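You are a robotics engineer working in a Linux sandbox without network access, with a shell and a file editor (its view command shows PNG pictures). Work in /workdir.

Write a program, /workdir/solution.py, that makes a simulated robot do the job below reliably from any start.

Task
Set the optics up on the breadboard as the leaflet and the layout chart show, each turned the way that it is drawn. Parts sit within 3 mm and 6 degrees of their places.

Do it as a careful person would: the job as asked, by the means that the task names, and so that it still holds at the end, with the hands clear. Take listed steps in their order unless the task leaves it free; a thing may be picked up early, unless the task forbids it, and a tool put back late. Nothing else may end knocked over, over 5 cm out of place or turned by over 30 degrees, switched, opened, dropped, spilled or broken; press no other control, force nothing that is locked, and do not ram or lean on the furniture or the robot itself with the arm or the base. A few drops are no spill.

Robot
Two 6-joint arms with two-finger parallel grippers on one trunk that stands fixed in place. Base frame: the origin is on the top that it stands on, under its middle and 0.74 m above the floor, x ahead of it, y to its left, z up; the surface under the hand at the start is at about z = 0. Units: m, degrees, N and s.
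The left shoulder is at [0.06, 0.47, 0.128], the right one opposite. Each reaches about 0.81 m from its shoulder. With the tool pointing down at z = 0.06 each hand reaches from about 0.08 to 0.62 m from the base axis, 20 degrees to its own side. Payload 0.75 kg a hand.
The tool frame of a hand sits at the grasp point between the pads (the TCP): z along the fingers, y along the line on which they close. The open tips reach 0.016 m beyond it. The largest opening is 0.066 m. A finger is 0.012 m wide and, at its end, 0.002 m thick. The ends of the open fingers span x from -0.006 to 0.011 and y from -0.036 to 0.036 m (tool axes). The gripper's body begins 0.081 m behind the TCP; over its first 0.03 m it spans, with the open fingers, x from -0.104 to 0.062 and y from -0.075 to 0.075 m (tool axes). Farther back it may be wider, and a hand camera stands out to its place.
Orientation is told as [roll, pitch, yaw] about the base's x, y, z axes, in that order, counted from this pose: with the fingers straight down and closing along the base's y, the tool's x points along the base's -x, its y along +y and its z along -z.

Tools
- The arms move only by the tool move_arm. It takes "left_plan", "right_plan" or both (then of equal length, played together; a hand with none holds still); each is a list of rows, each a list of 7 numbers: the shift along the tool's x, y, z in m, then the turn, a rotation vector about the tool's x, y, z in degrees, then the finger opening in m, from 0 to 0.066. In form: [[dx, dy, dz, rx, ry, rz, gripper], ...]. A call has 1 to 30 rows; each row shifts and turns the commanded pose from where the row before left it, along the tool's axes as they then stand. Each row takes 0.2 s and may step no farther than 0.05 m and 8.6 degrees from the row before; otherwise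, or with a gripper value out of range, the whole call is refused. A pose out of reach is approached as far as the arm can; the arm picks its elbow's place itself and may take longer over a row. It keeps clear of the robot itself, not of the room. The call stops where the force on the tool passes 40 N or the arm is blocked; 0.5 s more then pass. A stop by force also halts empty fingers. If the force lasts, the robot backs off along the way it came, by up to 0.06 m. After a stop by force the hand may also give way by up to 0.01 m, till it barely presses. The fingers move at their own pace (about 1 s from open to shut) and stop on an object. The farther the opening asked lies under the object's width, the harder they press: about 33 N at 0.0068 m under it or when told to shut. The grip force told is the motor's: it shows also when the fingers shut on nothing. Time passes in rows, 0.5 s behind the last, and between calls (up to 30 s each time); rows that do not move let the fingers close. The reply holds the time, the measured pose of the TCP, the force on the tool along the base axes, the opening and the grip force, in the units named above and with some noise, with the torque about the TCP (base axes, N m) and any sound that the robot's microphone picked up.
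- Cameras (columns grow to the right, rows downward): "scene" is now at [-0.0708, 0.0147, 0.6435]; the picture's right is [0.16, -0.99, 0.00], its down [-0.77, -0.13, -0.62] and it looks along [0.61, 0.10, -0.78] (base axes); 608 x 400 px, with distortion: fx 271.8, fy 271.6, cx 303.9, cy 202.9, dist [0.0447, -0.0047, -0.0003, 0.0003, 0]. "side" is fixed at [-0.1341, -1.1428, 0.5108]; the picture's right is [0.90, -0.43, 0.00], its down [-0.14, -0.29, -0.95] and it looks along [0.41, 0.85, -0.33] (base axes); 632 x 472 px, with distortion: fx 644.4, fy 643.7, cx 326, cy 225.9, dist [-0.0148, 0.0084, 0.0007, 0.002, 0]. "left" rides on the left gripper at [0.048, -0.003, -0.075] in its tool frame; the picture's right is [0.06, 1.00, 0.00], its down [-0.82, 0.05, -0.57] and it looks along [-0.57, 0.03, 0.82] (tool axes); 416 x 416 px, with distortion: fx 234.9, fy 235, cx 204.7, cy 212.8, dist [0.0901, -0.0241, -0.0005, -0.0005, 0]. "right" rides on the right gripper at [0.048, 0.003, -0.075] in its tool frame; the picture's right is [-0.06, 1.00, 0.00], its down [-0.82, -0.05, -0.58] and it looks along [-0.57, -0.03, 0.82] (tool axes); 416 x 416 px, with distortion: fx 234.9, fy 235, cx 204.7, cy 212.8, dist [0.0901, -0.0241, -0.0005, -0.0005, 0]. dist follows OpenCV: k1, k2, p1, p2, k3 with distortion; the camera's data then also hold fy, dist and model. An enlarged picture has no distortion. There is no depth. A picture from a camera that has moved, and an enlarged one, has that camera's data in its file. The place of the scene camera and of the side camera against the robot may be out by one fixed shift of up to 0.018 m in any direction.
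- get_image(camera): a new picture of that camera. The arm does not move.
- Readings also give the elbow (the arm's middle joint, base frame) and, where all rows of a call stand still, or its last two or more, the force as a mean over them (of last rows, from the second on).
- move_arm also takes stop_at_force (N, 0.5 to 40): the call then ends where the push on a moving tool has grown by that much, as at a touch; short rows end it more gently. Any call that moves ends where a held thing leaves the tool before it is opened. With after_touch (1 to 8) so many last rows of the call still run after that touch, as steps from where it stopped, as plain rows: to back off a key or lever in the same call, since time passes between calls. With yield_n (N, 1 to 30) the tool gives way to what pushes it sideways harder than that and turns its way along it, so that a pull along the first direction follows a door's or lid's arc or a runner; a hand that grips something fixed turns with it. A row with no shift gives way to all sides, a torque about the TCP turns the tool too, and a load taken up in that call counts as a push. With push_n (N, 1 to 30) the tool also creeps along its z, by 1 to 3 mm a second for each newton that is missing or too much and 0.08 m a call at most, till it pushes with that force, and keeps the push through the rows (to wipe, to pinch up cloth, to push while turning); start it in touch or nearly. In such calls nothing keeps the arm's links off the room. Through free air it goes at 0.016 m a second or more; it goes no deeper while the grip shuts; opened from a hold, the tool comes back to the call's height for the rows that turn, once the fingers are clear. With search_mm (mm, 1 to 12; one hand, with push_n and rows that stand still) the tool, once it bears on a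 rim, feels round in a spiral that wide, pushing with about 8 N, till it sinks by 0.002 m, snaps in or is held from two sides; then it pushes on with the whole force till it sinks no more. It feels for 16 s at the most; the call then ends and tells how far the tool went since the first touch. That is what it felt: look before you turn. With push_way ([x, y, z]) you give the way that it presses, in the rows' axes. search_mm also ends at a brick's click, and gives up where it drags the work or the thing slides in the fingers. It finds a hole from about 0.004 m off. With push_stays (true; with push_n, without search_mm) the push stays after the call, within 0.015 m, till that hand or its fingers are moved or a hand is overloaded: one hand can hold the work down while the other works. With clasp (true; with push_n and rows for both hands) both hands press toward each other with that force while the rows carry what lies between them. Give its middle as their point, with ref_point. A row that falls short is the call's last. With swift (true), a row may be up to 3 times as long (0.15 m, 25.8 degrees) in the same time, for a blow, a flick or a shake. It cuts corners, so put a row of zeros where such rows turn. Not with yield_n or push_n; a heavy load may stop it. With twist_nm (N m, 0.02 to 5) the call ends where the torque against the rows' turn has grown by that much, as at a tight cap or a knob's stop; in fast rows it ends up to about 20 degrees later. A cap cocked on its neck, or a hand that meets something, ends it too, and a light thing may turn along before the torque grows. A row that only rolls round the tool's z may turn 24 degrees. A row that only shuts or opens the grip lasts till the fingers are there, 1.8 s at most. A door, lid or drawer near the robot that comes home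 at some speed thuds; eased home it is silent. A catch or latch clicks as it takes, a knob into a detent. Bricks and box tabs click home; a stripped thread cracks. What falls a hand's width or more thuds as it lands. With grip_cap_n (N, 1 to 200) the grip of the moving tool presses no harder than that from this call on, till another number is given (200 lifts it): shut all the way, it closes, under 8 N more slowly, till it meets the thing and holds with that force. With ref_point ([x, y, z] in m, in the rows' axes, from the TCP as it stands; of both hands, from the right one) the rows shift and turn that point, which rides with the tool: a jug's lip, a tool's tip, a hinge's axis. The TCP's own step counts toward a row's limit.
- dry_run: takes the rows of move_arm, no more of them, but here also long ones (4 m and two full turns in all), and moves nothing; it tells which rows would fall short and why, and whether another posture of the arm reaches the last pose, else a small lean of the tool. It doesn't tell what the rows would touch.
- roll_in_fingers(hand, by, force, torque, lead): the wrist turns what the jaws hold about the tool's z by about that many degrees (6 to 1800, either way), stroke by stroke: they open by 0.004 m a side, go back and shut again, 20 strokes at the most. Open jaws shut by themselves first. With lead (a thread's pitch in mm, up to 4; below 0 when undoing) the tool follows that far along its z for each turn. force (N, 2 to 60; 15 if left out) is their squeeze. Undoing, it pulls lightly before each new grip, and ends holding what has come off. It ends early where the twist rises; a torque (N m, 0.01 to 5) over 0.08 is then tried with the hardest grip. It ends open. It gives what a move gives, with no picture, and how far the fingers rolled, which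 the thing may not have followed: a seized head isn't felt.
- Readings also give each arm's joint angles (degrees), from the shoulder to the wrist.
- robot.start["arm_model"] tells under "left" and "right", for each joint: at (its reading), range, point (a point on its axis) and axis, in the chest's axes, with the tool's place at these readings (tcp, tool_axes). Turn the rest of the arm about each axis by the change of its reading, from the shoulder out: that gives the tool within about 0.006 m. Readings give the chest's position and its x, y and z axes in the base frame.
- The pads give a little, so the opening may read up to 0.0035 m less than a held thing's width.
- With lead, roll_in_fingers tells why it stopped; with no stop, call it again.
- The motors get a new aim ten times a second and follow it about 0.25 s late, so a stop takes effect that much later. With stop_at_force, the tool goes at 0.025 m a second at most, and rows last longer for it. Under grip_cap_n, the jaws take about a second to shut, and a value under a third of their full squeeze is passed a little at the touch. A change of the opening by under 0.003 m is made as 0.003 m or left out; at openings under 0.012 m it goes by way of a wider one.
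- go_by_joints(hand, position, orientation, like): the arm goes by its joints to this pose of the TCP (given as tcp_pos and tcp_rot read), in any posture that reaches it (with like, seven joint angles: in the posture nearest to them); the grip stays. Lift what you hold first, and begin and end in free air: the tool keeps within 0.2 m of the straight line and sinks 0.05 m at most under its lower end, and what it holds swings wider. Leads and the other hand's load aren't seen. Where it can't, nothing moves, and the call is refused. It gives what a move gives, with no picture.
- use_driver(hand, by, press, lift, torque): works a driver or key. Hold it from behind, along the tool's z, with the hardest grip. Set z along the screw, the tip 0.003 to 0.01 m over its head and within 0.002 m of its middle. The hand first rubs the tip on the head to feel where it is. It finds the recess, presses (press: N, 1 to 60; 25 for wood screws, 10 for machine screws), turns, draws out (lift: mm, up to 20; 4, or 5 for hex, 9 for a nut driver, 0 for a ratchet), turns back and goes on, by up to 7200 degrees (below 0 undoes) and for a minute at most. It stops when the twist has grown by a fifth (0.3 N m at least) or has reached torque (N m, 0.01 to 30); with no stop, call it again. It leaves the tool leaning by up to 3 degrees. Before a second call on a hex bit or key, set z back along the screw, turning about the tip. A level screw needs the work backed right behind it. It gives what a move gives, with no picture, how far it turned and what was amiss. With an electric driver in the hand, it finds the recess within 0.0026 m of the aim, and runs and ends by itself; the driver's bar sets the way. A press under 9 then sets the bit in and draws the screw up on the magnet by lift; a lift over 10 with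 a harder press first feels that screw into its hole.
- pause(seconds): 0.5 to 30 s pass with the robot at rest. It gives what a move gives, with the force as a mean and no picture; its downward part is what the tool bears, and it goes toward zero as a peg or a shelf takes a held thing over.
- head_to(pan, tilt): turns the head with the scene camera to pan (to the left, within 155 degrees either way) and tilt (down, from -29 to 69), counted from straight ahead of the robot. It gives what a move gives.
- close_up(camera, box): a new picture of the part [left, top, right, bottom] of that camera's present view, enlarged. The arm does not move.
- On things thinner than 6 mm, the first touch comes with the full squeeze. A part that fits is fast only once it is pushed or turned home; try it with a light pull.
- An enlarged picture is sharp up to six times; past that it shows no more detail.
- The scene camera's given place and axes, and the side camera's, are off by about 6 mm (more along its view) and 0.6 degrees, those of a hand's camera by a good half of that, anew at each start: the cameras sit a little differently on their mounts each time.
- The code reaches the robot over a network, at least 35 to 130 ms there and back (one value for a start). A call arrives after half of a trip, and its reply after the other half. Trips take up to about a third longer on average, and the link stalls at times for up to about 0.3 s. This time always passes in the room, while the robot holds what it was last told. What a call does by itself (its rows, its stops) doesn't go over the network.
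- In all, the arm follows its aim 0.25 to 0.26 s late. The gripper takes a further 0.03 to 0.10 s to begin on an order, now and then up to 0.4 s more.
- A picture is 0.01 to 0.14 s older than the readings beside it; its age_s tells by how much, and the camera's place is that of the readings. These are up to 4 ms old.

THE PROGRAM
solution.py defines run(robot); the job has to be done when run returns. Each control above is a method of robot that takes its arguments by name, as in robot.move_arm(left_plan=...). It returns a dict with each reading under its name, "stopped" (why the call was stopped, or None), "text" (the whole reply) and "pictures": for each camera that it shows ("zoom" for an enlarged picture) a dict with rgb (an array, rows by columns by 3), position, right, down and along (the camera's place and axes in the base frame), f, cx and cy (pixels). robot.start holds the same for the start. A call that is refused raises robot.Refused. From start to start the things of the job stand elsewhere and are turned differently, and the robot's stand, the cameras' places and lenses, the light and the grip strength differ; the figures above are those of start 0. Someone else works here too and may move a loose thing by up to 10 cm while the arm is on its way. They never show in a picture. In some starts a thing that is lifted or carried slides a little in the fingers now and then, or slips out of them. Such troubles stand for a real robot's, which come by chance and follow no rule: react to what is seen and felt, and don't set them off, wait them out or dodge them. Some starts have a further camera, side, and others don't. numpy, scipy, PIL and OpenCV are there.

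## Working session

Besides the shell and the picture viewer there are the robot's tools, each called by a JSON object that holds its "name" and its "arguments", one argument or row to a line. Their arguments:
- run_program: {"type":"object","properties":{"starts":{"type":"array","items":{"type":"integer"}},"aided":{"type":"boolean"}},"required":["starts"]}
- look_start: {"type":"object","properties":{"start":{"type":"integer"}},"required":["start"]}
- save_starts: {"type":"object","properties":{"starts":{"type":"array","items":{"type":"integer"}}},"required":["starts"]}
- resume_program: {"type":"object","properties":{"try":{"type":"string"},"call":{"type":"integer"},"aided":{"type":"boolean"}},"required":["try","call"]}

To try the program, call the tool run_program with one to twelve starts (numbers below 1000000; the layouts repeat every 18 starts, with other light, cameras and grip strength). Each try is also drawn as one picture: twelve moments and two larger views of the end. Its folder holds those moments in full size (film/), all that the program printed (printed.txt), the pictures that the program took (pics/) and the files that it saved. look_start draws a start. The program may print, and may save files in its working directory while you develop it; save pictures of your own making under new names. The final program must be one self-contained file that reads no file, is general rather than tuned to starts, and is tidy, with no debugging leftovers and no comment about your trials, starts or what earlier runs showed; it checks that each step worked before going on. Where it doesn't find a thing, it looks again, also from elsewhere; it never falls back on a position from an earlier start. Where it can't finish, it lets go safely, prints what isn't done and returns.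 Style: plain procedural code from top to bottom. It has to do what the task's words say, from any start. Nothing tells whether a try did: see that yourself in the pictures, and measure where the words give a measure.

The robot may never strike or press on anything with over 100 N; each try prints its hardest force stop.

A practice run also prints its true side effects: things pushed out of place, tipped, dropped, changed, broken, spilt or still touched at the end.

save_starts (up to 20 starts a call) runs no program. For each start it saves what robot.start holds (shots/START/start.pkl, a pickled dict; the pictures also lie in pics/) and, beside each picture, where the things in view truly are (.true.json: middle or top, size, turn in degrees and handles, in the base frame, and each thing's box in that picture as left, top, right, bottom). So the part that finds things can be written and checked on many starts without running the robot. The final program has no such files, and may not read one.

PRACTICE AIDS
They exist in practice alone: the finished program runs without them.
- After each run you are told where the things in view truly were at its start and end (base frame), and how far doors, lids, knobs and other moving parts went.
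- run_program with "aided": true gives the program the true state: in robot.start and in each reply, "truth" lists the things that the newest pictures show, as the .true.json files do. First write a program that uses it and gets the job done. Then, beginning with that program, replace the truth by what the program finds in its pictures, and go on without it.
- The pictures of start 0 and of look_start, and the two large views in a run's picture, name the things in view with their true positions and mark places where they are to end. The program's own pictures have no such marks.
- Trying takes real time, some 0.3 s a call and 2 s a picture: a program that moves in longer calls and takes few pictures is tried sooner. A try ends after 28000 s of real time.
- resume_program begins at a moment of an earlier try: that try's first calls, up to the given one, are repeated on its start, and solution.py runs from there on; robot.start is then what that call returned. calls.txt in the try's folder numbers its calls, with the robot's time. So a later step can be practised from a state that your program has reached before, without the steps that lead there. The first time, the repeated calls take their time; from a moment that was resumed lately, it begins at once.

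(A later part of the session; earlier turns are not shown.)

{"name": "run_program", "arguments": {
  "starts": [14,8],
  "aided": true
}}

```text
start 14: the program ran to its end; ended at 754 s after 518 calls; force stops 0; side effects: none; picture: runs/007_start14/film.png
truly, at the start (base frame, m): fibre collimator middle [0.167, -0.263, 0.039], turned -176.0 degrees; half-wave plate middle [0.453, 0.461, 0.041], turned 114.0 degrees; brass iris middle [0.312, -0.381, 0.045], turned 150.0 degrees; silver mirror middle [0.255, 0.068, 0.029], turned 65.0 degrees; silver mirror middle [0.423, 0.011, 0.029], turned 8.0 degrees; silver mirror middle [0.52, 0.476, 0.019], turned -162.0 degrees; quarter-wave plate middle [0.461, -0.085, 0.053], turned 26.0 degrees; focusing lens middle [0.369, 0.236, 0.053], turned 141.0 degrees; red photodiode middle [0.273, 0.206, 0.059], turned 52.0 degrees; beam dump middle [0.188, -0.38, 0.039], turned -70.0 degrees; optical isolator middle [0.255, -0.46, 0.013], turned -126.0 degrees; splitter cube middle [0.344, 0.532, 0.015], turned 27.0 degrees; vapour cell middle [0.433, -0.458, 0.014], turned 38.0 degrees; magnetic shield middle [0.492, 0.57, 0.017], turned 108.0 degrees; filter block middle [0.43, -0.339, 0.018], turned -139.0 degrees; leaflet middle [0.669, 0.275, 0.133], turned -90.0 degrees
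truly, at the end (base frame, m): fibre collimator middle [0.167, -0.263, 0.039], turned -176.0 degrees; half-wave plate middle [0.453, 0.461, 0.041], turned 114.0 degrees; brass iris middle [0.312, -0.381, 0.045], turned 150.0 degrees; silver mirror middle [0.255, 0.068, 0.029], turned 65.0 degrees; silver mirror middle [0.423, 0.011, 0.029], turned 8.0 degrees; silver mirror middle [0.52, 0.476, 0.019], turned -162.0 degrees; quarter-wave plate middle [0.461, -0.085, 0.053], turned 26.0 degrees; focusing lens middle [0.369, 0.236, 0.053], turned 141.0 degrees; red photodiode middle [0.273, 0.206, 0.059], turned 52.0 degrees; beam dump middle [0.188, -0.38, 0.039], turned -70.0 degrees; optical isolator middle [0.255, -0.46, 0.013], turned -126.0 degrees; splitter cube middle [0.344, 0.532, 0.015], turned 27.0 degrees; vapour cell middle [0.433, -0.458, 0.014], turned 38.0 degrees; magnetic shield middle [0.492, 0.57, 0.017], turned 108.0 degrees; filter block middle [0.43, -0.339, 0.018], turned -139.0 degrees
board 0.4545568477743839 [ 0.3507  0.0608  0.0082  0.0105  0.0008 -0.0083]
left 0.26 [ -2.6 -17.1  -6.2 -17.1 -41.5  -5.5] [0.]
left 0.35 [ -3.6  -8.1  -2.  -28.7   2.3  -0.1] [0.4 0.4]
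left 0.48 [  4.5   4.4  -2.    9.  -14.   -3.6] [0.6 2.  2.8]
left 0.46 [  5.7   0.4   0.    9.7 -14.8   3.3] [2.5 4.4 1.4 3.6]
left 0.49 [ 7.6 -0.5 -0.7 11.7 -8.5  7.9] [5.7 3.9 1.5 2.  1.3]
left 0.48 [ 0.7  0.2  0.5  0.7 -1.9  1.5] [6.  3.9 1.5 1.7 1.1 0.5]
left 0.36 [ 1.  -1.7 -0.4 -6.3 -3.4 -1.8] [6.4 4.1 1.2 1.6 1.  0.4 0.8]
left 0.44 [ 1.  -0.3 -0.9 -2.3 -5.3 -2.1] [6.6 4.5 0.8 1.5 1.1 0.7 0.7 1. ]
[ 0.14 -0.09 -0.34 -2.83 -0.27  2.11  0.53 -3.79  2.56 -0.36  0.16  0.15 -7.85 16.21 -0.21 -0.09 -0.08  0.28 -0.   -0.02  0.05  0.14 -0.02  0.  ]
right 0.42 [15.4  1.5 -1.3 39.2 -7.7 59. ] [0.]
right 0.41 [ 10.3  -6.7   0.7 -19.7  -7.    1.9] [0.3 0.3]
right 0.53 [-5.2  0.2 -0.7  5.3 22.2  4. ] [0.5 3.3 1.3]
right 0.44 [-1.3  0.8 -0.6  3.3  7.9  2.4] [0.5 4.  0.7 1.2]
right 0.53 [-1.6  0.9 -0.1  0.6  0.8  0.7] [0.9 4.4 0.8 1.  0.7]
right 0.49 [-0.8 -0.3  0.4 -1.9  3.3  0.2] [0.9 4.6 0.6 0.9 0.8 0.6]
right 0.43 [-4.8 -3.8  1.7 -8.9 17.1 10.8] [1.7 4.  0.8 0.9 1.  0.6 4. ]
right 0.48 [-0.3 -1.1 -0.3 -4.5  1.7  1.6] [1.6 4.1 0.6 1.  1.1 0.6 3.9 0.8]
[-0.39 -0.31  0.11  2.86  1.81  1.97  4.69 -0.09  2.48 -0.29 -0.12 -0.09 -6.05  9.91 -0.58  0.05 -0.27 -0.83 -0.    0.    0.04  0.22  0.13  0.  ]
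cal 37.02507948875427 6.748688807
all 281.0296368598938

start 8: the program ran to its end; ended at 773 s after 532 calls; force stops 0; side effects: none; picture: runs/007_start8/film.png
truly, at the start (base frame, m): fibre collimator middle [0.5, -0.483, 0.039], turned 111.0 degrees; half-wave plate middle [0.521, 0.152, 0.041], turned -36.0 degrees; brass iris middle [0.23, -0.15, 0.057], turned -47.0 degrees; silver mirror middle [0.498, 0.283, 0.016], turned 173.0 degrees; silver mirror middle [0.531, -0.137, 0.017], turned -162.0 degrees; silver mirror middle [0.368, 0.028, 0.029], turned -135.0 degrees; quarter-wave plate middle [0.197, -0.435, 0.041], turned -29.0 degrees; focusing lens middle [0.319, 0.197, 0.053], turned 14.0 degrees; red photodiode middle [0.408, 0.406, 0.047], turned 68.0 degrees; beam dump middle [0.457, -0.121, 0.052], turned -163.0 degrees; optical isolator middle [0.358, -0.448, 0.013], turned 139.0 degrees; splitter cube middle [0.464, 0.474, 0.015], turned -117.0 degrees; vapour cell middle [0.523, -0.379, 0.014], turned 65.0 degrees; magnetic shield middle [0.325, 0.468, 0.017], turned -48.0 degrees; filter block middle [0.264, -0.418, 0.018], turned -97.0 degrees; layout chart middle [0.669, -0.225, 0.133], turned -90.0 degrees
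truly, at the end (base frame, m): fibre collimator middle [0.5, -0.483, 0.039], turned 111.0 degrees; half-wave plate middle [0.521, 0.152, 0.041], turned -36.0 degrees; brass iris middle [0.23, -0.15, 0.057], turned -47.0 degrees; silver mirror middle [0.498, 0.283, 0.016], turned 173.0 degrees; silver mirror middle [0.531, -0.137, 0.017], turned -162.0 degrees; silver mirror middle [0.368, 0.028, 0.029], turned -135.0 degrees; quarter-wave plate middle [0.197, -0.435, 0.041], turned -29.0 degrees; focusing lens middle [0.319, 0.197, 0.053], turned 14.0 degrees; red photodiode middle [0.408, 0.406, 0.047], turned 68.0 degrees; beam dump middle [0.457, -0.121, 0.052], turned -163.0 degrees; optical isolator middle [0.358, -0.448, 0.013], turned 139.0 degrees; splitter cube middle [0.464, 0.474, 0.015], turned -117.0 degrees; vapour cell middle [0.523, -0.379, 0.014], turned 65.0 degrees; magnetic shield middle [0.325, 0.468, 0.017], turned -48.0 degrees; filter block middle [0.264, -0.418, 0.018], turned -97.0 degrees
board 0.48502636495156265 [ 0.3529 -0.0044  0.0031  0.0058  0.001  -0.0119]
left 0.39 [ -4.9  -2.9  11.4 -10.2  46.    0.5] [0.]
left 0.4 [ -2.8   6.4   3.   17.3   0.1 -12.2] [0.5 0.5]
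left 0.5 [ -0.3  -1.9   0.7 -12.5   0.9   0.4] [0.6 1.5 0.9]
left 0.56 [-3.4  2.1  1.  12.3  6.3 -1.4] [2.2 0.3 1.3 2. ]
left 0.53 [-2.   3.2  0.3  4.4  7.5  2.8] [3.9 0.5 0.9 1.8 0.8]
left 0.51 [-0.5  2.   0.5  6.5  1.7  2.5] [4.2 0.5 1.3 1.8 0.8 1.2]
left 0.42 [ 1.1 -3.4  2.1 -6.9 -3.9 -4.4] [4.  0.4 1.5 1.7 0.6 1.4 2.6]
left 0.49 [-1.  -2.1 -0.6 -3.7  2.   1. ] [4.5 0.3 1.1 1.7 0.8 1.9 3.  0.8]
[-0.55 -0.31 -0.12  3.04  0.7  -3.42 -1.59 -2.08 13.15  0.05 -0.26 -0.23  1.78 -3.81 -0.24 -0.1  -0.09 -1.23 -0.    0.02  0.07  0.29  0.14  0.  ]
right 0.35 [ 0.5 -8.8 -9.9 32.2 16.3 13.5] [0.]
right 0.39 [  4.   -8.1  -2.4 -13.7  -3.1   6.7] [0.3 0.3]
right 0.5 [-5.1  1.8 -2.   7.8 15.9  2.2] [0.5 2.9 1.5]
right 0.42 [-2.4 -1.2 -0.4  5.5  8.   2.7] [1.  4.  1.1 1.6]
right 0.54 [-2.   0.7  0.4  6.9  3.3  0.1] [1.6 4.  1.3 1.6 0.6]
right 0.46 [-0.6 -0.6  0.  -1.4  2.1  0.5] [1.7 4.2 1.  1.4 0.7 0.4]
right 0.41 [ -3.1  -5.1   1.1 -10.6  12.3   7.8] [2.1 3.4 1.6 1.3 1.  0.5 3.2]
right 0.47 [ 0.  -0.3 -1.4 -0.5  3.7  1.4] [2.2 3.9 1.  1.2 1.1 0.6 3.6 1.1]
[-0.3  -0.12 -0.02  1.51  2.47 -0.79  2.06 -3.61 -0.28 -0.1   0.15  0.07 -5.47 -2.66 -1.43  0.3   0.15 -0.63  0.   -0.02 -0.11  0.26  0.11  0.  ]
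cal 37.10047674179077 6.663443798
all 286.3013837337494
```

```bash
cd /workdir; ls; ls dev runs; wc -l dev/*.py
```

```text
dev
mont.py
pics
runs
shots
solution.py
start0
dev:
__pycache__
arm.py
bench.py
boardm.py
cal.py
dims.py
geo.py
lib.py
t1.py
t2.py
t3.py
t4.py
t5.py
t6.py
t7.py
t8.py
t9.py

runs:
002_start0
003_start7
004_start7
005_start14
005_start6
005_start7
006_start16
006_start7
007_start14
007_start8
  103 dev/arm.py
   22 dev/bench.py
   21 dev/boardm.py
   87 dev/cal.py
   16 dev/dims.py
  153 dev/geo.py
   65 dev/lib.py
   35 dev/t1.py
    8 dev/t2.py
   65 dev/t3.py
   33 dev/t4.py
   34 dev/t5.py
   15 dev/t6.py
   13 dev/t7.py
   15 dev/t8.py
   17 dev/t9.py
  702 total
```

```bash
cd /workdir/dev; cat geo.py bench.py dims.py
```

```text
import numpy as np, cv2
from scipy.spatial import ConvexHull
from scipy.spatial.transform import Rotation
MM=1e-3
def pose(R=np.eye(3), p=(0, 0, 0)):
    T = np.eye(4); T[:3, :3] = R; T[:3, 3] = p
    return T
def turn(axis, degrees):
    return pose(Rotation.from_euler(axis, degrees, degrees=True).as_matrix())
def shift(x=0.0, y=0.0, z=0.0):
    return pose(p=(x, y, z))
def inverse(T):
    return pose(T[:3, :3].T, -T[:3, :3].T @ T[:3, 3])
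def carry(T, X):
    return X @ T[:3, :3].T + T[:3, 3]
def nudge(v):
    return pose(Rotation.from_rotvec(v[3:]).as_matrix(), v[:3])
def gap(A, B):
    D = inverse(A) @ B
    return np.r_[D[:3, 3], Rotation.from_matrix(D[:3, :3]).as_rotvec()]

def box(centre, size, paint, chamfer=0.0):
    half = np.array(size) / 2
    signs = np.array([[x, y, z] for x in (-1, 1) for y in (-1, 1) for z in (-1, 1)])
    corners = np.concatenate([signs * (half - chamfer * (1 - row)) for row in np.eye(3)])
    return ('solid', (np.unique(corners, axis=0) + centre) * MM, paint)
def circle(axis, centre, diameter, sides):
    a = (np.arange(sides) + 0.5) * 2 * np.pi / sides
    r = diameter / 2 * (1 + (np.pi / sides) ** 2 / 3)
    return np.roll(np.c_[0 * a, r * np.cos(a), r * np.sin(a)], 'xyz'.index(axis), axis=1) + centre
def rod(axis, centre, diameter, length, paint, sides=20):
    along = np.eye(3)['xyz'.index(axis)] * length / 2
    rim = circle(axis, centre, diameter, sides)
    return ('solid', np.r_[rim - along, rim + along] * MM, paint)
def mark(outline, facing, paint):
    return ('mark', np.array(outline, float) * MM, paint, np.array(facing, float))
def spot(axis, centre, diameter, paint, sides=16):
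    facing = np.eye(3)['xyz'.index(axis[1])] * (1 if axis[0] == '+' else -1)
    return mark(circle(axis[1], centre, diameter, sides), facing, paint)
def patch(x, y, z, dx, dy, paint):
    return mark([[x + a * dx / 2, y + b * dy / 2, z] for a, b in ((-1, -1), (1, -1), (1, 1), (-1, 1))], (0, 0, 1), paint)

def build(pieces, spacing=0.002):
    lines, planes, solids = [], [], []
    for k, piece in enumerate(pieces):
        points = piece[1]
        if piece[0] == 'mark':
            for a, b in zip(points, np.roll(points, -1, 0)):
                lines.append(np.r_[a, b, piece[3], piece[3], 1, k, points.mean(0)])
            continue
        hull = ConvexHull(points)
        faces = hull.equations
        for i, (corners, beside) in enumerate(zip(hull.simplices, hull.neighbors)):
            for c, j in enumerate(beside):
                bend = faces[i, :3] @ faces[j, :3]
                if j > i and bend < 0.9999:
                    a, b = points[np.delete(corners, c)]
                    lines.append(np.r_[a, b, faces[i, :3], faces[j, :3], bend < 0.75, k, points.mean(0)])
        planes.append(np.unique(faces.round(6) + 0.0, axis=0)); solids.append(points)
    lines = np.array(lines)
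    span = lines[:, 3:6] - lines[:, :3]
    length = np.linalg.norm(span, axis=1)
    count = np.maximum(1, np.round(length / spacing)).astype(int)
    k = np.repeat(np.arange(len(lines)), count)
    t = np.concatenate([(np.arange(n) + 0.5) / n for n in count])
    return dict(at=lines[k, :3] + t[:, None] * span[k], way=(span / length[:, None])[k], n1=lines[k, 6:9], n2=lines[k, 9:12],
                sharp=lines[k, 12] > 0, piece=lines[k, 13].astype(int), inner=lines[k, 14:17], weight=(length / count / spacing)[k],
                planes=planes, solids=solids, pieces=pieces)

def blocked(model, X, eye):
    """Which points (model frame) the model's solids hide from the eye."""
    hidden = np.zeros(len(X), bool)
    ray = eye - X
    unit = ray / np.linalg.norm(ray, axis=1)[:, None]
    for planes, points in zip(model['planes'], model['solids']):
        c = points.mean(0); r2 = ((points - c) ** 2).sum(1).max()
        d = c - X
        near = np.flatnonzero(((d * d).sum(1) - np.einsum('ij,ij->i', d, unit) ** 2 < r2) & ~hidden)
        if not len(near): continue
        slope = ray[near] @ planes[:, :3].T
        slope[slope == 0] = 1e-12
        t = -(X[near] @ planes[:, :3].T + planes[:, 3] + 1e-4) / slope
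        enter = np.where(slope < 0, t, 0).max(1).clip(0); leave = np.where(slope > 0, t, 1).min(1).clip(None, 1)
        hidden[near[enter < leave]] = True
    return hidden

def view_of(picture):
    R = np.stack([picture['right'], picture['down'], picture['along']], 1)
    return dict(rgb=picture['rgb'], T=pose(Rotation.from_matrix(R).as_matrix(), picture['position']),
                f=np.array([picture['f'], picture.get('fy', picture['f'])]), c=np.array([picture['cx'], picture['cy']]),
                k=picture.get('dist', [0, 0])[:2])
def pixels(view, C):
    xy = C[..., :2] / np.maximum(C[..., 2:], 1e-3)
    r2 = np.minimum((xy * xy).sum(-1, keepdims=True), 2.5)
    return xy * (1 + view['k'][0] * r2 + view['k'][1] * r2 * r2) * view['f'] + view['c']
def inside(view, uv, margin=2):
    h, w = view['rgb'].shape[:2]
    return (uv[..., 0] > margin) & (uv[..., 0] < w - 1 - margin) & (uv[..., 1] > margin) & (uv[..., 1] < h - 1 - margin)
def visible(model, M, view=None):
    eye = inverse(M)[:3, 3]
    ray = eye - model['at']; ray /= np.linalg.norm(ray, axis=1)[:, None]
    a, b = (model['n1'] * ray).sum(1), (model['n2'] * ray).sum(1)
    k = np.flatnonzero((a * b < 0) | (model['sharp'] & (a > 0.1) & (b > 0.1)))
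    if view is not None:
        k = k[inside(view, pixels(view, carry(M, model['at'][k])))]
    return k[~blocked(model, model['at'][k], eye)]
def normals(view, C, way):
    uv = pixels(view, C)
    t = pixels(view, C + way * 1e-4) - uv
    t /= np.linalg.norm(t, axis=-1, keepdims=True) + 1e-12
    return uv, np.stack([-t[..., 1], t[..., 0]], -1)
def slopes(view):
    if 'dx' not in view:
        g = cv2.GaussianBlur(np.sqrt(view['rgb'].astype('f4') + 8) * 16, (0, 0), 0.8)
        view['dx'] = cv2.Sobel(g, -1, 1, 0, scale=1 / 8); view['dy'] = cv2.Sobel(g, -1, 0, 1, scale=1 / 8)
    return view['dx'], view['dy']
def sample(image, uv):
    uv = uv.astype('f4')
    return cv2.remap(image, uv[..., 0], uv[..., 1], cv2.INTER_LINEAR, borderMode=cv2.BORDER_REPLICATE)
def find_edges(view, uv, n, reach):
    """Signed distance along n to the best edge in the picture, and how sure it is."""
    s = np.arange(-np.ceil(reach) - 1, np.ceil(reach) + 1.1, 1.0)
    line = uv[:, None] + s[:, None] * n[:, None]
    dx, dy = slopes(view)
    gx, gy = sample(dx, line), sample(dy, line)
    nx, ny = n[:, :1, None], n[:, 1:, None]
    across = np.sqrt(((gx * nx + gy * ny) ** 2).mean(-1)); along = np.sqrt(((gy * nx - gx * ny) ** 2).mean(-1))
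    power = across[:, 1:-1]
    peak = (power >= across[:, :-2]) & (power > across[:, 2:])
    sure = (power - along[:, 1:-1]).clip(0); sure = sure ** 2 / (sure ** 2 + 2.5 ** 2) * peak
    i = (sure * np.sqrt(power) * np.exp(-1.0 * (s[1:-1] / reach) ** 2)).argmax(1); r = np.arange(len(uv))
    a, b, c = across[r, i], across[r, i + 1], across[r, i + 2]
    return s[i + 1] + (0.5 * (a - c) / np.minimum(a + c - 2 * b, -1e-6)).clip(-.5, .5), sure[r, i]
def edge_terms(model, k, M, view, reach):
    """Normal equations for a small motion of the model, in its own frame."""
    X = model['at'][k]; C = carry(M, X)
    uv, n = normals(view, C, model['way'][k] @ M[:3, :3].T)
    miss, sure = find_edges(view, uv, n, reach)
    g = np.stack([((pixels(view, C + M[:3, i] * 1e-5) - uv) * n).sum(1) * 1e5 for i in range(3)], 1)
    J = np.c_[g, np.cross(X, g)]
    return J, miss, sure * model['weight'][k]
def solve(J, miss, w, scale, H0, g0):
    step = np.zeros(J.shape[1])
    for _ in range(4):
        u = w / (1 + ((miss - J @ step) / scale) ** 2) ** 2
        H = (J * u[:, None]).T @ J
        step = np.linalg.solve(H + H0, J.T @ (u * miss) + g0)
    return step, H
def draw(view, model, M, scale=1, colour=(0,255,0), img=None):
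    if img is None: img=cv2.resize(view['rgb'],None,fx=scale,fy=scale,interpolation=cv2.INTER_CUBIC)
    k=visible(model,M,view); uv=(pixels(view,carry(M,model['at'][k]))+.5)*scale-.5
    for u,v in np.round(uv).astype(int): img[v:v+1,u:u+1]=colour
    return img
from geo import *
TOP=12.7
LABELS=[(71.2,170.4,35.4),(71.2,100.2,52.7),(71.2,30.2,52.7),(71.2,-39.8,29.8),(64.3,-178,41.2),(48.1,-61.9,35.4),(.3,-64,29.8),(-26.6,-135.8,29.8),(-83.7,175.3,41.2),(-83.7,74.2,52.7),(-90.7,-174.1,41.2),(-102.7,124.4,41.2),(-102.7,-4.8,81.8),(-119.7,-64,29.8)]
BP=dict(hh=29.1,hd=24.1,bore=13.4,fd=30,fh=3.5,cell=-8,pd=22,hole=5.2,ry=302,rh=8,rx=88,ro=35,rl=240,rw=120,kz=9,kd=13,kr=18.5,kl=5,
 iz=73.7,ix=32,iy=48,ih=10, fz=68.7,fx=42,fy=22,fh2=10, cz=71.7,cx=36,cy=36,ch=10, vz=72.2,vx=34,vy=76,vh=5,wx=43,wy=85,wh=4,wall=2)
def make(P):
    top=TOP;pcs=[box((0,0,top/2),(280,420,top),'steel',.8)]+[box((0,s*P['ry'],P['rh']/2),(P['rl'],P['rw'],P['rh']),'dark',.8) for s in (-1,1)]
    H=[(x,y,top,1,0) for x,y in [(100,170),(100,30),(100,-40),(100,-170),(-55,-170),(-55,75),(-55,175)]]+[(x,-100,top,0,-1) for x in (52,0,-112)]
    H+=[(i*P['rx']/2,s*P['ry']+(1 if i%2 else -1)*P['ro'],P['rh'],0,-1 if i%2 else 1) for s in (-1,1) for i in range(-2,3)]
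    for x,y,z,a,b in H:
        pcs+=[rod('z',(x,y,z+P['hh']/2),P['hd'],P['hh'],'black'),rod('z',(x,y,z+P['fh']/2),P['fd'],P['fh'],'steel'),spot('+z',(x,y,z+P['hh']),P['bore'],'bore'),
              rod('x' if a else 'y',(x+a*P['kr'],y+b*P['kr'],z+P['hh']-P['kz']),P['kd'],P['kl'],'black',12)]
    for x,y,z,dx,dy,h in [(100,100,P['iz'],P['ix'],P['iy'],P['ih']),(-55,125,P['fz'],P['fx'],P['fy'],P['fh2']),(-55,-100,P['cz'],P['cx'],P['cy'],P['ch']),(-55,P['cell'],P['vz'],P['vx'],P['vy'],P['vh'])]:
        pcs+=[rod('z',(x,y,(top+z-2)/2),P['pd'],z-2-top,'steel'),rod('z',(x,y,top+P['fh']/2),P['fd'],P['fh'],'steel'),box((x,y,z-h/2),(dx,dy,h),'black'),patch(x,y,z,dx-2*P['wall'],dy-2*P['wall'],'bore')]
    pcs+=[box((-55,P['cell'],P['vz']-P['vh']-P['wh']/2),(P['wx'],P['wy'],P['wh']),'black')]
    pcs+=[patch(x,y,top,12,w,'white') for x,y,w in LABELS]
    pcs+=[patch(100.2,0,top,3,340,'red'),patch(-54.8,2.5,top,3,345,'red'),patch(22.5,-170,top,155,3,'red'),patch(-31,-100,top,162,3,'red')]
    for x in np.arange(-112.5,113,25):
        for y in np.arange(-187.5,188,25):
            if all(abs(x-a)>10 or abs(y-b)>w/2+4 for a,b,w in LABELS) and all(np.hypot(x-h[0],y-h[1])>18 for h in H) and (abs(x)<110 or abs(y)<200):
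                pcs.append(spot('+z',(x,y,top),P['hole'],'black',8))
    return pcs
from geo import *
def dim_jac(make,P,names,model):
    """d(sample position)/d(param), via the nearest pair of piece vertices"""
    base=make(P);G=np.zeros((len(model['at']),3,len(names)))
    dV=[]
    for n in names:
        Q=dict(P);Q[n]=P[n]+.01;dV.append([(b[1]-a[1])/.01 for a,b in zip(base,make(Q))])
    for k,pc in enumerate(base):
        idx=np.flatnonzero(model['piece']==k);V=pc[1]
        d=np.stack([dv[k] for dv in dV],-1)
        if not d.any() or not len(idx):continue
        rel=V[None]-model['at'][idx,None];s=(rel*model['way'][idx,None]).sum(-1)
        off=np.linalg.norm(rel-s[...,None]*model['way'][idx,None],axis=-1)
        a=np.where((off<1e-6)&(s<0),s,-9).argmax(1);b=np.where((off<1e-6)&(s>0),s,9).argmin(1);r=np.arange(len(idx))
        t=-s[r,a]/(s[r,b]-s[r,a]);G[idx]=d[a]*(1-t)[:,None,None]+d[b]*t[:,None,None]
    return G
```

```bash
cd /workdir/dev; cat arm.py cal.py; cat ../solution.py
```

```text
from geo import *
from scipy.optimize import least_squares
HANDS = {'left': 1, 'right': -1}
DOWN = turn('y', 180)
UPPER, FOREARM, WRIST = np.array([0.05955, 0, 0.3]), 0.3, 0.1997
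LOW = np.radians([-170, -100, 12, -170, 15, -168]); HIGH = np.radians([170, 66, 165, 170, 121, 168])
SAG = np.radians([0, 0.135, 0.16, 0.68, 0.65, 0])
PLAY = np.radians([0.22, 0.57, 0.38, 0.09, 0.06, 0.33])
def spin(axis, a):
    a = np.asarray(a); R = np.zeros(a.shape + (3, 3)); i, j = (axis + 1) % 3, (axis + 2) % 3
    R[..., axis, axis] = 1; R[..., i, i] = R[..., j, j] = np.cos(a); R[..., j, i] = np.sin(a); R[..., i, j] = -np.sin(a)
    return R
def links(q):
    upper = spin(2, q[..., 0]) @ spin(1, q[..., 1]); fore = upper @ spin(1, q[..., 2]); rolled = fore @ spin(2, q[..., 3])
    tool = rolled @ spin(1, q[..., 4]) @ spin(2, q[..., 5])
    elbow = upper @ UPPER
    return upper, rolled, tool, elbow, elbow + FOREARM * fore[..., 2]
def forward(q):
    _, _, tool, _, wrist = links(q)
    T = np.zeros(q.shape[:-1] + (4, 4)); T[..., :3, :3] = tool; T[..., :3, 3] = wrist + WRIST * tool[..., 2]; T[..., 3, 3] = 1
    return T
def backward(T):
    w = T[..., :3, 3] - WRIST * T[..., :3, 2]
    a, bend = np.linalg.norm(UPPER), np.arctan2(UPPER[0], UPPER[2])
    d = np.linalg.norm(w, axis=-1).clip(0.02, a + FOREARM)
    q0 = np.arctan2(w[..., 1], w[..., 0])
    q1 = np.arctan2(np.hypot(w[..., 0], w[..., 1]), w[..., 2]) - np.arccos(((d * d + a * a - FOREARM ** 2) / (2 * d * a)).clip(-1, 1)) - bend
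    q2 = np.arccos(((d * d - a * a - FOREARM ** 2) / (2 * a * FOREARM)).clip(-1, 1)) + bend
    M = spin(1, -q1 - q2) @ spin(2, -q0) @ T[..., :3, :3]
    return np.stack([q0, q1, q2, np.arctan2(M[..., 1, 2], M[..., 0, 2]), np.arccos(M[..., 2, 2].clip(-1, 1)), np.arctan2(M[..., 2, 1], -M[..., 2, 0])], -1)
def load(q):
    upper, rolled, tool, elbow, wrist = links(q)
    hand = np.cross(0.09 * tool[..., 2], [0, 0, -8.8])
    at_elbow = hand + np.cross(wrist - elbow, [0, 0, -12.7]); at_shoulder = at_elbow + np.cross(elbow, [0, 0, -21.7])
    zero = np.zeros(q.shape[:-1])
    return np.stack([zero, (at_shoulder * upper[..., 1]).sum(-1), (at_elbow * upper[..., 1]).sum(-1), (hand * rolled[..., 2]).sum(-1), (hand * rolled[..., 1]).sum(-1), zero], -1)
def shoulder(hand):
    return shift(0.06, 0.47 * HANDS[hand], 0.128)
def true_tool(arm, q):
    return arm['base'] @ forward(q + arm['offset'] + arm['flex'] * load(q))
def joints_for(arm, T):
    q = backward(inverse(arm['base']) @ T) - arm['offset']
    return q - arm['flex'] * load(q)
def note(cell, reply):
    for hand, arm in cell['arms'].items():
        T = pose(Rotation.from_euler('xyz', reply[hand + '_tcp_rot'], degrees=True).as_matrix(), reply[hand + '_tcp_pos']) @ DOWN
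        arm['q'] = backward(inverse(shoulder(hand)) @ T); arm['width'] = reply[hand + '_gripper_width']; arm['force'] = np.array(reply[hand + '_contact_force'])
    return reply
def resync(cell, hand, q):
    arm = cell['arms'][hand]; T = shoulder(hand) @ forward(q); s = -HANDS[hand]
    note(cell, cell['robot'].go_by_joints(hand=hand, position=T[:3, 3].tolist(), orientation=Rotation.from_matrix((T @ DOWN)[:3, :3]).as_euler('xyz', degrees=True).tolist(),
         like=np.degrees([s * q[0], q[1], 0, q[2], s * q[3], q[4], s * q[5]]).tolist()))
    arm['aim'] = q
def send(cell, hand, aims, pace=0.04, **options):
    arm = cell['arms'][hand]; rows = []
    for q in aims:
        n = 1
        while True:
            T = forward(np.linspace(arm['aim'], q, n + 1)); steps = np.array([gap(a, b) for a, b in zip(T, T[1:])])
            over = max(np.linalg.norm(steps[:, :3], axis=1).max() / pace, np.linalg.norm(steps[:, 3:], axis=1).max() / 0.145)
            if over <= 1: break
            n = int(np.ceil(n * over))
        rows += [[*s[:3].tolist(), *np.degrees(s[3:]).tolist(), arm['opening']] for s in steps]; arm['aim'] = q
    for i in range(0, len(rows), 30):
        reply = note(cell, cell['robot'].move_arm(**{hand + '_plan': rows[i:i + 30]}, **options))
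        extra=[l for l in reply['text'].split('\n') if not l.startswith(('time_s','left_','right_','chest','head','left joints','right joints'))]
        if extra: print('TEXT',extra)
        if reply['stopped'] or 'commanded pose' in reply['text']:
            arm['aim'] = arm['q']; print('stopped',reply['stopped'])
            return False
    if np.abs(arm['aim']-arm['q']).max()>.06: print('DRIFT',np.degrees(arm['aim']).round(),np.degrees(arm['q']).round())
    return True
def aim_for(q, way):
    return q - SAG * load(q) + PLAY * way
def go(cell, hand, q):
    arm = cell['arms'][hand]
    return send(cell, hand, [aim_for(q, np.sign(q - arm['q']))])
def hand_view(cell, hand, box=None):
    arm = cell['arms'][hand]
    pictures = (cell['robot'].get_image(camera=hand) if box is None else cell['robot'].close_up(camera=hand, box=box))['pictures']
    view = view_of(next(iter(pictures.values())))
    view['q'] = backward(inverse(shoulder(hand)) @ view['T'] @ inverse(arm['given mount']))
    view['T'] = true_tool(arm, view['q']) @ arm['mount']; view['hand'] = hand; view['width'] = arm['width']
    return view
def scene_view(cell, box=None):
    pictures = (cell['robot'].get_image(camera='scene') if box is None else cell['robot'].close_up(camera='scene', box=box))['pictures']
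    view = view_of(next(iter(pictures.values())))
    view['T'] = cell['scene fix'] @ view['T']
    return view
def zoom_box(lens, T, X, radius):
    C = carry(inverse(T), np.asarray(X)); u, v = pixels(lens, C); h, w = lens['rgb'].shape[:2]
    b = np.clip(radius * lens['f'][0] / C[2], h / 12, h / 2); a = b * w / h
    u, v = np.clip(u, a, w - a), np.clip(v, b, h - b)
    return [float(x) for x in (u - a, v - b, u + a, v + b)]
def new_cell(robot):
    start = robot.start; cell = dict(robot=robot, arms={}, lens=view_of(start['pictures']['scene'])); cell['scene fix'] = np.eye(4)
    for hand in HANDS:
        lens = view_of(start['pictures'][hand])
        tool = pose(Rotation.from_matrix(np.transpose(start['arm_model'][hand]['tool_axes'])).as_matrix(), start[hand + '_tcp_pos'])
        mount = inverse(tool) @ lens['T']
        cell['arms'][hand] = {'base': shoulder(hand), 'offset': np.zeros(6), 'flex': np.zeros(6), 'mount': mount, 'given mount': mount, 'lens': lens, 'opening': 0.066, 'sights': []}
    note(cell, start)
    return cell
from arm import *
import bench
BENCH=build(bench.make(bench.BP),.003)
def cue_points():
    out={'red':[],'black':[],'white':[]}
    for p in BENCH['pieces']:
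        if p[0]!='mark' or p[2] not in out:continue
        if p[2]=='black': out['black'].append(p[1].mean(0))
        else:
            a,b=p[1].min(0),p[1].max(0);i=np.argmax(b-a);c=(a+b)/2
            for t in np.arange(a[i]+.003,b[i],.008): q=c.copy();q[i]=t;out[p[2]].append(q)
    return {k:np.array(v) for k,v in out.items()}
CP=cue_points()
def board_likeness(view,Ms,px):
    a=view['rgb'].astype('f4');g=a.mean(2)
    red=((a[...,0]-np.maximum(a[...,1],a[...,2]))/(a[...,0]+20)*3).clip(0,1)
    rel=cv2.GaussianBlur(g,(0,0),px*.0015)/(cv2.GaussianBlur(g,(0,0),px*.012)+5)
    cu=dict(red=cv2.dilate(red,np.ones((3,3))),black=((1-rel)*3).clip(-.3,1),white=((rel-1)*3).clip(-1,1));s=0
    for k,X in CP.items():
        uv=pixels(view,(X@Ms[:,:3,:3].transpose(0,2,1)+Ms[:,None,:3,3]).astype('f4'))
        s=s+(sample(cu[k],uv)*inside(view,uv)).sum(1)
    return s
def fit_bench(views,B,reaches):
    ks=[]
    for v in views:
        M=inverse(v['T'])@B;k=visible(BENCH,M,v)
        if 'mask' in v and len(k): k=k[sample(v['mask'],pixels(v,carry(M,BENCH['at'][k]))[None])[0]==0]
        ks.append(k)
    for reach in reaches:
        J,e,w=[np.concatenate(a) for a in zip(*[edge_terms(BENCH,k,inverse(v['T'])@B,v,reach) for v,k in zip(views,ks) if len(k)])]
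        st,H=solve(J,e,w,max(reach/2,.7),np.eye(6)*1e2,np.zeros(6));B=B@nudge(st)
    return B,(w*(abs(e-J@st)<.7)).sum()/len(w),H
def finger_mask(v):
    g=v['rgb'].mean(2);mask=cv2.morphologyEx((g<45).astype('u1'),cv2.MORPH_OPEN,np.ones((15,15)));n,l=cv2.connectedComponents(mask)
    v['mask']=cv2.dilate(np.isin(l,[x for x in set(l[300,:40])|set(l[300,-40:]) if x]).astype('u1'),np.ones((9,9)))
def find_board(cell):
    v=scene_view(cell)
    Bs=np.array([shift(x,y) for x in np.arange(.2,.46,.005) for y in np.arange(-.12,.16,.005)])
    Bs=np.concatenate([Bs@turn('z',a) for a in range(-16,17,2)])
    sc=np.concatenate([board_likeness(v,inverse(v['T'])@b,400) for b in np.array_split(Bs,20)])
    B,q,_=fit_bench([v],Bs[sc.argmax()],[3,2,2,1.5])
    vs=[scene_view(cell,zoom_box(cell['lens'],v['T'],carry(B,np.array([0,y,.02])),.17)) for y in (-.22,0,.22)]
    B,q,_=fit_bench(vs,B,[5,3,2]);B,q,_=fit_bench(vs,B,[2,1.5]);print('board',q,gap(np.eye(4),B).round(4))
    cell['scene fix']=inverse(B);cell['scene T']=inverse(B)@v['T']
    flat=shift(*B[:2,3])@turn('z',np.degrees(np.arctan2(B[1,0],B[0,0])))
    for hand,arm in cell['arms'].items(): arm['base']=arm['given base']=inverse(flat)@shoulder(hand);arm['x']=np.zeros(24)
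SPREAD=np.r_[np.radians([.7,.7,.7,3,3,3]),[.004]*3,np.radians([.4]*3),.015,.015,.001,np.radians([.15,.15,1]),np.radians([.01,.1,.2,.3,.4,.01])]
def set_arm(arm,x):
    x=x*SPREAD;arm.update(offset=x[:6],mount=arm['given mount']@nudge(x[6:12]),base=arm['given base']@nudge(x[12:18]),flex=x[18:])
def refit(arm):
    q=np.array([s[0] for s in arm['sights']]);seen=np.array([np.linalg.inv(s[1]) for s in arm['sights']]);W=np.array([s[2] for s in arm['sights']])
    def f(x):
        set_arm(arm,x);D=true_tool(arm,q)@arm['mount']@seen
        e=np.c_[D[:,:3,3],Rotation.from_matrix(D[:,:3,:3]).as_rotvec()]
        return np.r_[np.einsum('nij,nj->ni',W,e).ravel(),x]
    r=least_squares(f,arm['x'],loss='soft_l1',f_scale=2,diff_step=None);arm['x']=r.x;e=f(r.x)
    return np.sqrt((e[:-24].reshape(-1,6)**2).mean(1))
def sight(cell,hand,span):
    arm=cell['arms'][hand];v=hand_view(cell,hand);finger_mask(v)
    a=np.arange(-span,span+.1,.75);G=np.stack(np.meshgrid(a,a,np.arange(-6,6.1,1.5)*span/10),-1).reshape(-1,3)
    Rs=np.tile(np.eye(4),(len(G),1,1));Rs[:,:3,:3]=Rotation.from_rotvec(G,degrees=True).as_matrix()
    Ms=Rs@inverse(v['T']);sc=board_likeness(v,Ms,1200);res=[]
    for _ in range(3):
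        i=sc.argmax();sc[np.abs(G-G[i])[:,:2].max(1)<2]=-99
        res.append(fit_bench([v],v['T']@Ms[i],[6,4,3,2]))
    B,q,H=fit_bench([v],max(res,key=lambda r:r[1])[0],[3,2,1.5,1.5])
    T=inverse(B)@v['T'];p=T[:3,3]
    A=np.eye(6);A[:3,3:]=np.cross(np.eye(3),p)
    C=np.linalg.inv(H+np.eye(6))*1.5**2+A@np.diag([.0002]*3+[.001]*3)**2@A.T
    if q>.25: arm['sights'].append((v['q'],T,np.linalg.inv(np.linalg.cholesky(C))));e=refit(arm);print(hand,round(q,2),(gap(v['T'],T)*1e3).round(1),e.round(1))
    else: print('poor sight',q)
    v['T']=T
    return v
def park(cell,hand):
    go(cell,hand,backward(shift(.24,.04*HANDS[hand],.17)@DOWN))
def calibrate(cell):
    for hand,arm in cell['arms'].items():
        resync(cell,hand,backward(shift(0,0,.03)@forward(arm['q'])));park(cell,hand)
    note(cell,cell['robot'].head_to(pan=0,tilt=60));find_board(cell)
    for hand,s in HANDS.items():
        arm=cell['arms'][hand]
        for i,(x,y,z,yaw,tilt) in enumerate([(-.1,.13,.22,-50,0),(-.03,.2,.19,-140,15),(0,.1,.2,170,25),(-.08,.02,.19,-100,-15),(-.06,.12,.2,0,30),(0,.05,.2,60,10),(-.06,.25,.2,-20,-5),(-.14,.05,.19,10,0)]):
            q=joints_for(arm,shift(x,s*y,z)@turn('z',s*yaw)@DOWN@turn('y',tilt))
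            if (q<LOW).any() or (q>HIGH).any(): print('skip',i,np.degrees(q).round());continue
            go(cell,hand,q);note(cell,cell['robot'].pause(seconds=.5));sight(cell,hand,10 if len(arm['sights'])<3 else 4)
        print(np.round(arm['x']*SPREAD*np.r_[[57.3]*6,[1e3]*3,[57.3]*3,[1e3]*3,[57.3]*9],2))
        park(cell,hand)
import sys,time,pickle; sys.path.insert(0,'/workdir/dev')
from cal import *
np.set_printoptions(linewidth=200,suppress=True)
def run(robot):
    t0=time.time();cell=new_cell(robot);calibrate(cell);print('cal',time.time()-t0,time.process_time());D=[];rng=np.random.default_rng(0)
    W=cell['arms']['left']['base']@inverse(shoulder('left'))
    items=[(t['name'],carry(W,np.array(t['centre'])),t,.05) for t in robot.start['truth'] if t['size'][0]<.2]
    items+=[('tray',np.array([x,y,.068]),None,.05) for x,y in ((.1,.1),(-.055,.125),(-.055,-.1),(-.055,-.008))]+[('holder',np.array([-.044,s*.302+.035,.03]),None,.03) for s in (1,-1)]
    G=np.array([[x,y,z] for x in(-.104,.062) for y in(-.075,.075) for z in(-.081,-.14)]+[[0,y,.016] for y in (-.036,.036)])
    for name,X,t,rad in items: D.append((name,t,scene_view(cell,zoom_box(cell['lens'],cell['scene T'],X,.05))))
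    for hand,arm in cell['arms'].items():
        for name,X,t,rad in sorted(items,key=lambda i:i[1][1]):
            if name=='silver mirror' and X[0]<0:continue
            if (X[1]+.02>0)!=(hand=='left'):continue
            C=[]
            for i in range(2500):
                az,el=rng.uniform(0,360),rng.uniform(35,90);T=shift(*X)@turn('z',az)@turn('y',-el)@turn('y',-90)@turn('z',rng.uniform(0,360))@turn('y',rng.uniform(0,20))@shift(0,0,-rng.uniform(.08,.2))
                T=T@shift(-.03,0,0);q=joints_for(arm,T);g=carry(T,G);gb=carry(inverse(W),g)
                if (q<LOW).any() or (q>HIGH).any() or q[2]<.6 or abs(q[3])>.9 or T[2,2]>-.65 or q[4]>2 or abs(q[5])>2.7 or np.hypot(gb[:,0]-.06,abs(gb[:,1])-.47).min()<.13 or abs(q[0])>1.6 or g[:,2].min()<.125 or (gb[:,0]-.4*gb[:,2]).max()>.5 or gb[:,0].min()<.03:continue
                d=(T@arm['mount'])[:3,3]-X;C.append((q,d/np.linalg.norm(d)))
            if not C: print('no view',name);continue
            pick=[max(C,key=lambda c:c[1][2])]
            for i in range(3): pick.append(max(C,key=lambda c:min(np.linalg.norm(c[1]-p[1]) for p in pick)))
            for q,d in sorted(pick,key=lambda c:c[0][5]):
                up=lambda q:q+[0,-.17,0,0,0,0]
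                send(cell,hand,[up(arm['q']),up(q),aim_for(q,0)]);resync(cell,hand,aim_for(q,0));note(cell,robot.pause(seconds=.7))
                v=hand_view(cell,hand,zoom_box(arm['lens'],true_tool(arm,arm['q'])@arm['mount'],X,rad));D.append((name,t,v))
        send(cell,hand,[aim_for(up(arm['q']),0)]);park(cell,hand)
    for hand,arm in cell['arms'].items():
        go(cell,hand,joints_for(arm,shift(-.12,.06*HANDS[hand],.2)@turn('z',-90*HANDS[hand])@DOWN));note(cell,robot.pause(seconds=.7))
        for o in (.066,.04,.02,0):
            arm['opening']=o;send(cell,hand,[arm['aim']]);note(cell,robot.pause(seconds=1));T=true_tool(arm,arm['q'])
            D.append(('finger',(T,arm['width']),hand_view(cell,hand)));D.append(('finger',(T,arm['width']),hand_view(cell,hand,[100,90,316,306])))
        for yaw,tilt in ((-90,0),(0,0),(0,-35),(-45,0),(-135,0)):
          for o in (.066,0):
            arm['opening']=o;go(cell,hand,joints_for(arm,shift(-.12,.06*HANDS[hand],.17)@turn('z',yaw*HANDS[hand])@DOWN@turn('y',tilt)));note(cell,robot.pause(seconds=1));T=true_tool(arm,arm['q'])
            D.append(('grip',(T,arm['width']),scene_view(cell,zoom_box(cell['lens'],cell['scene T'],carry(T,np.array([0,0,-.06])),.11))))
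        arm['opening']=.066;park(cell,hand)
    pickle.dump((D,W,{h:a for h,a in cell['arms'].items()}),open('D.pkl','wb'));print('all',time.time()-t0)
```

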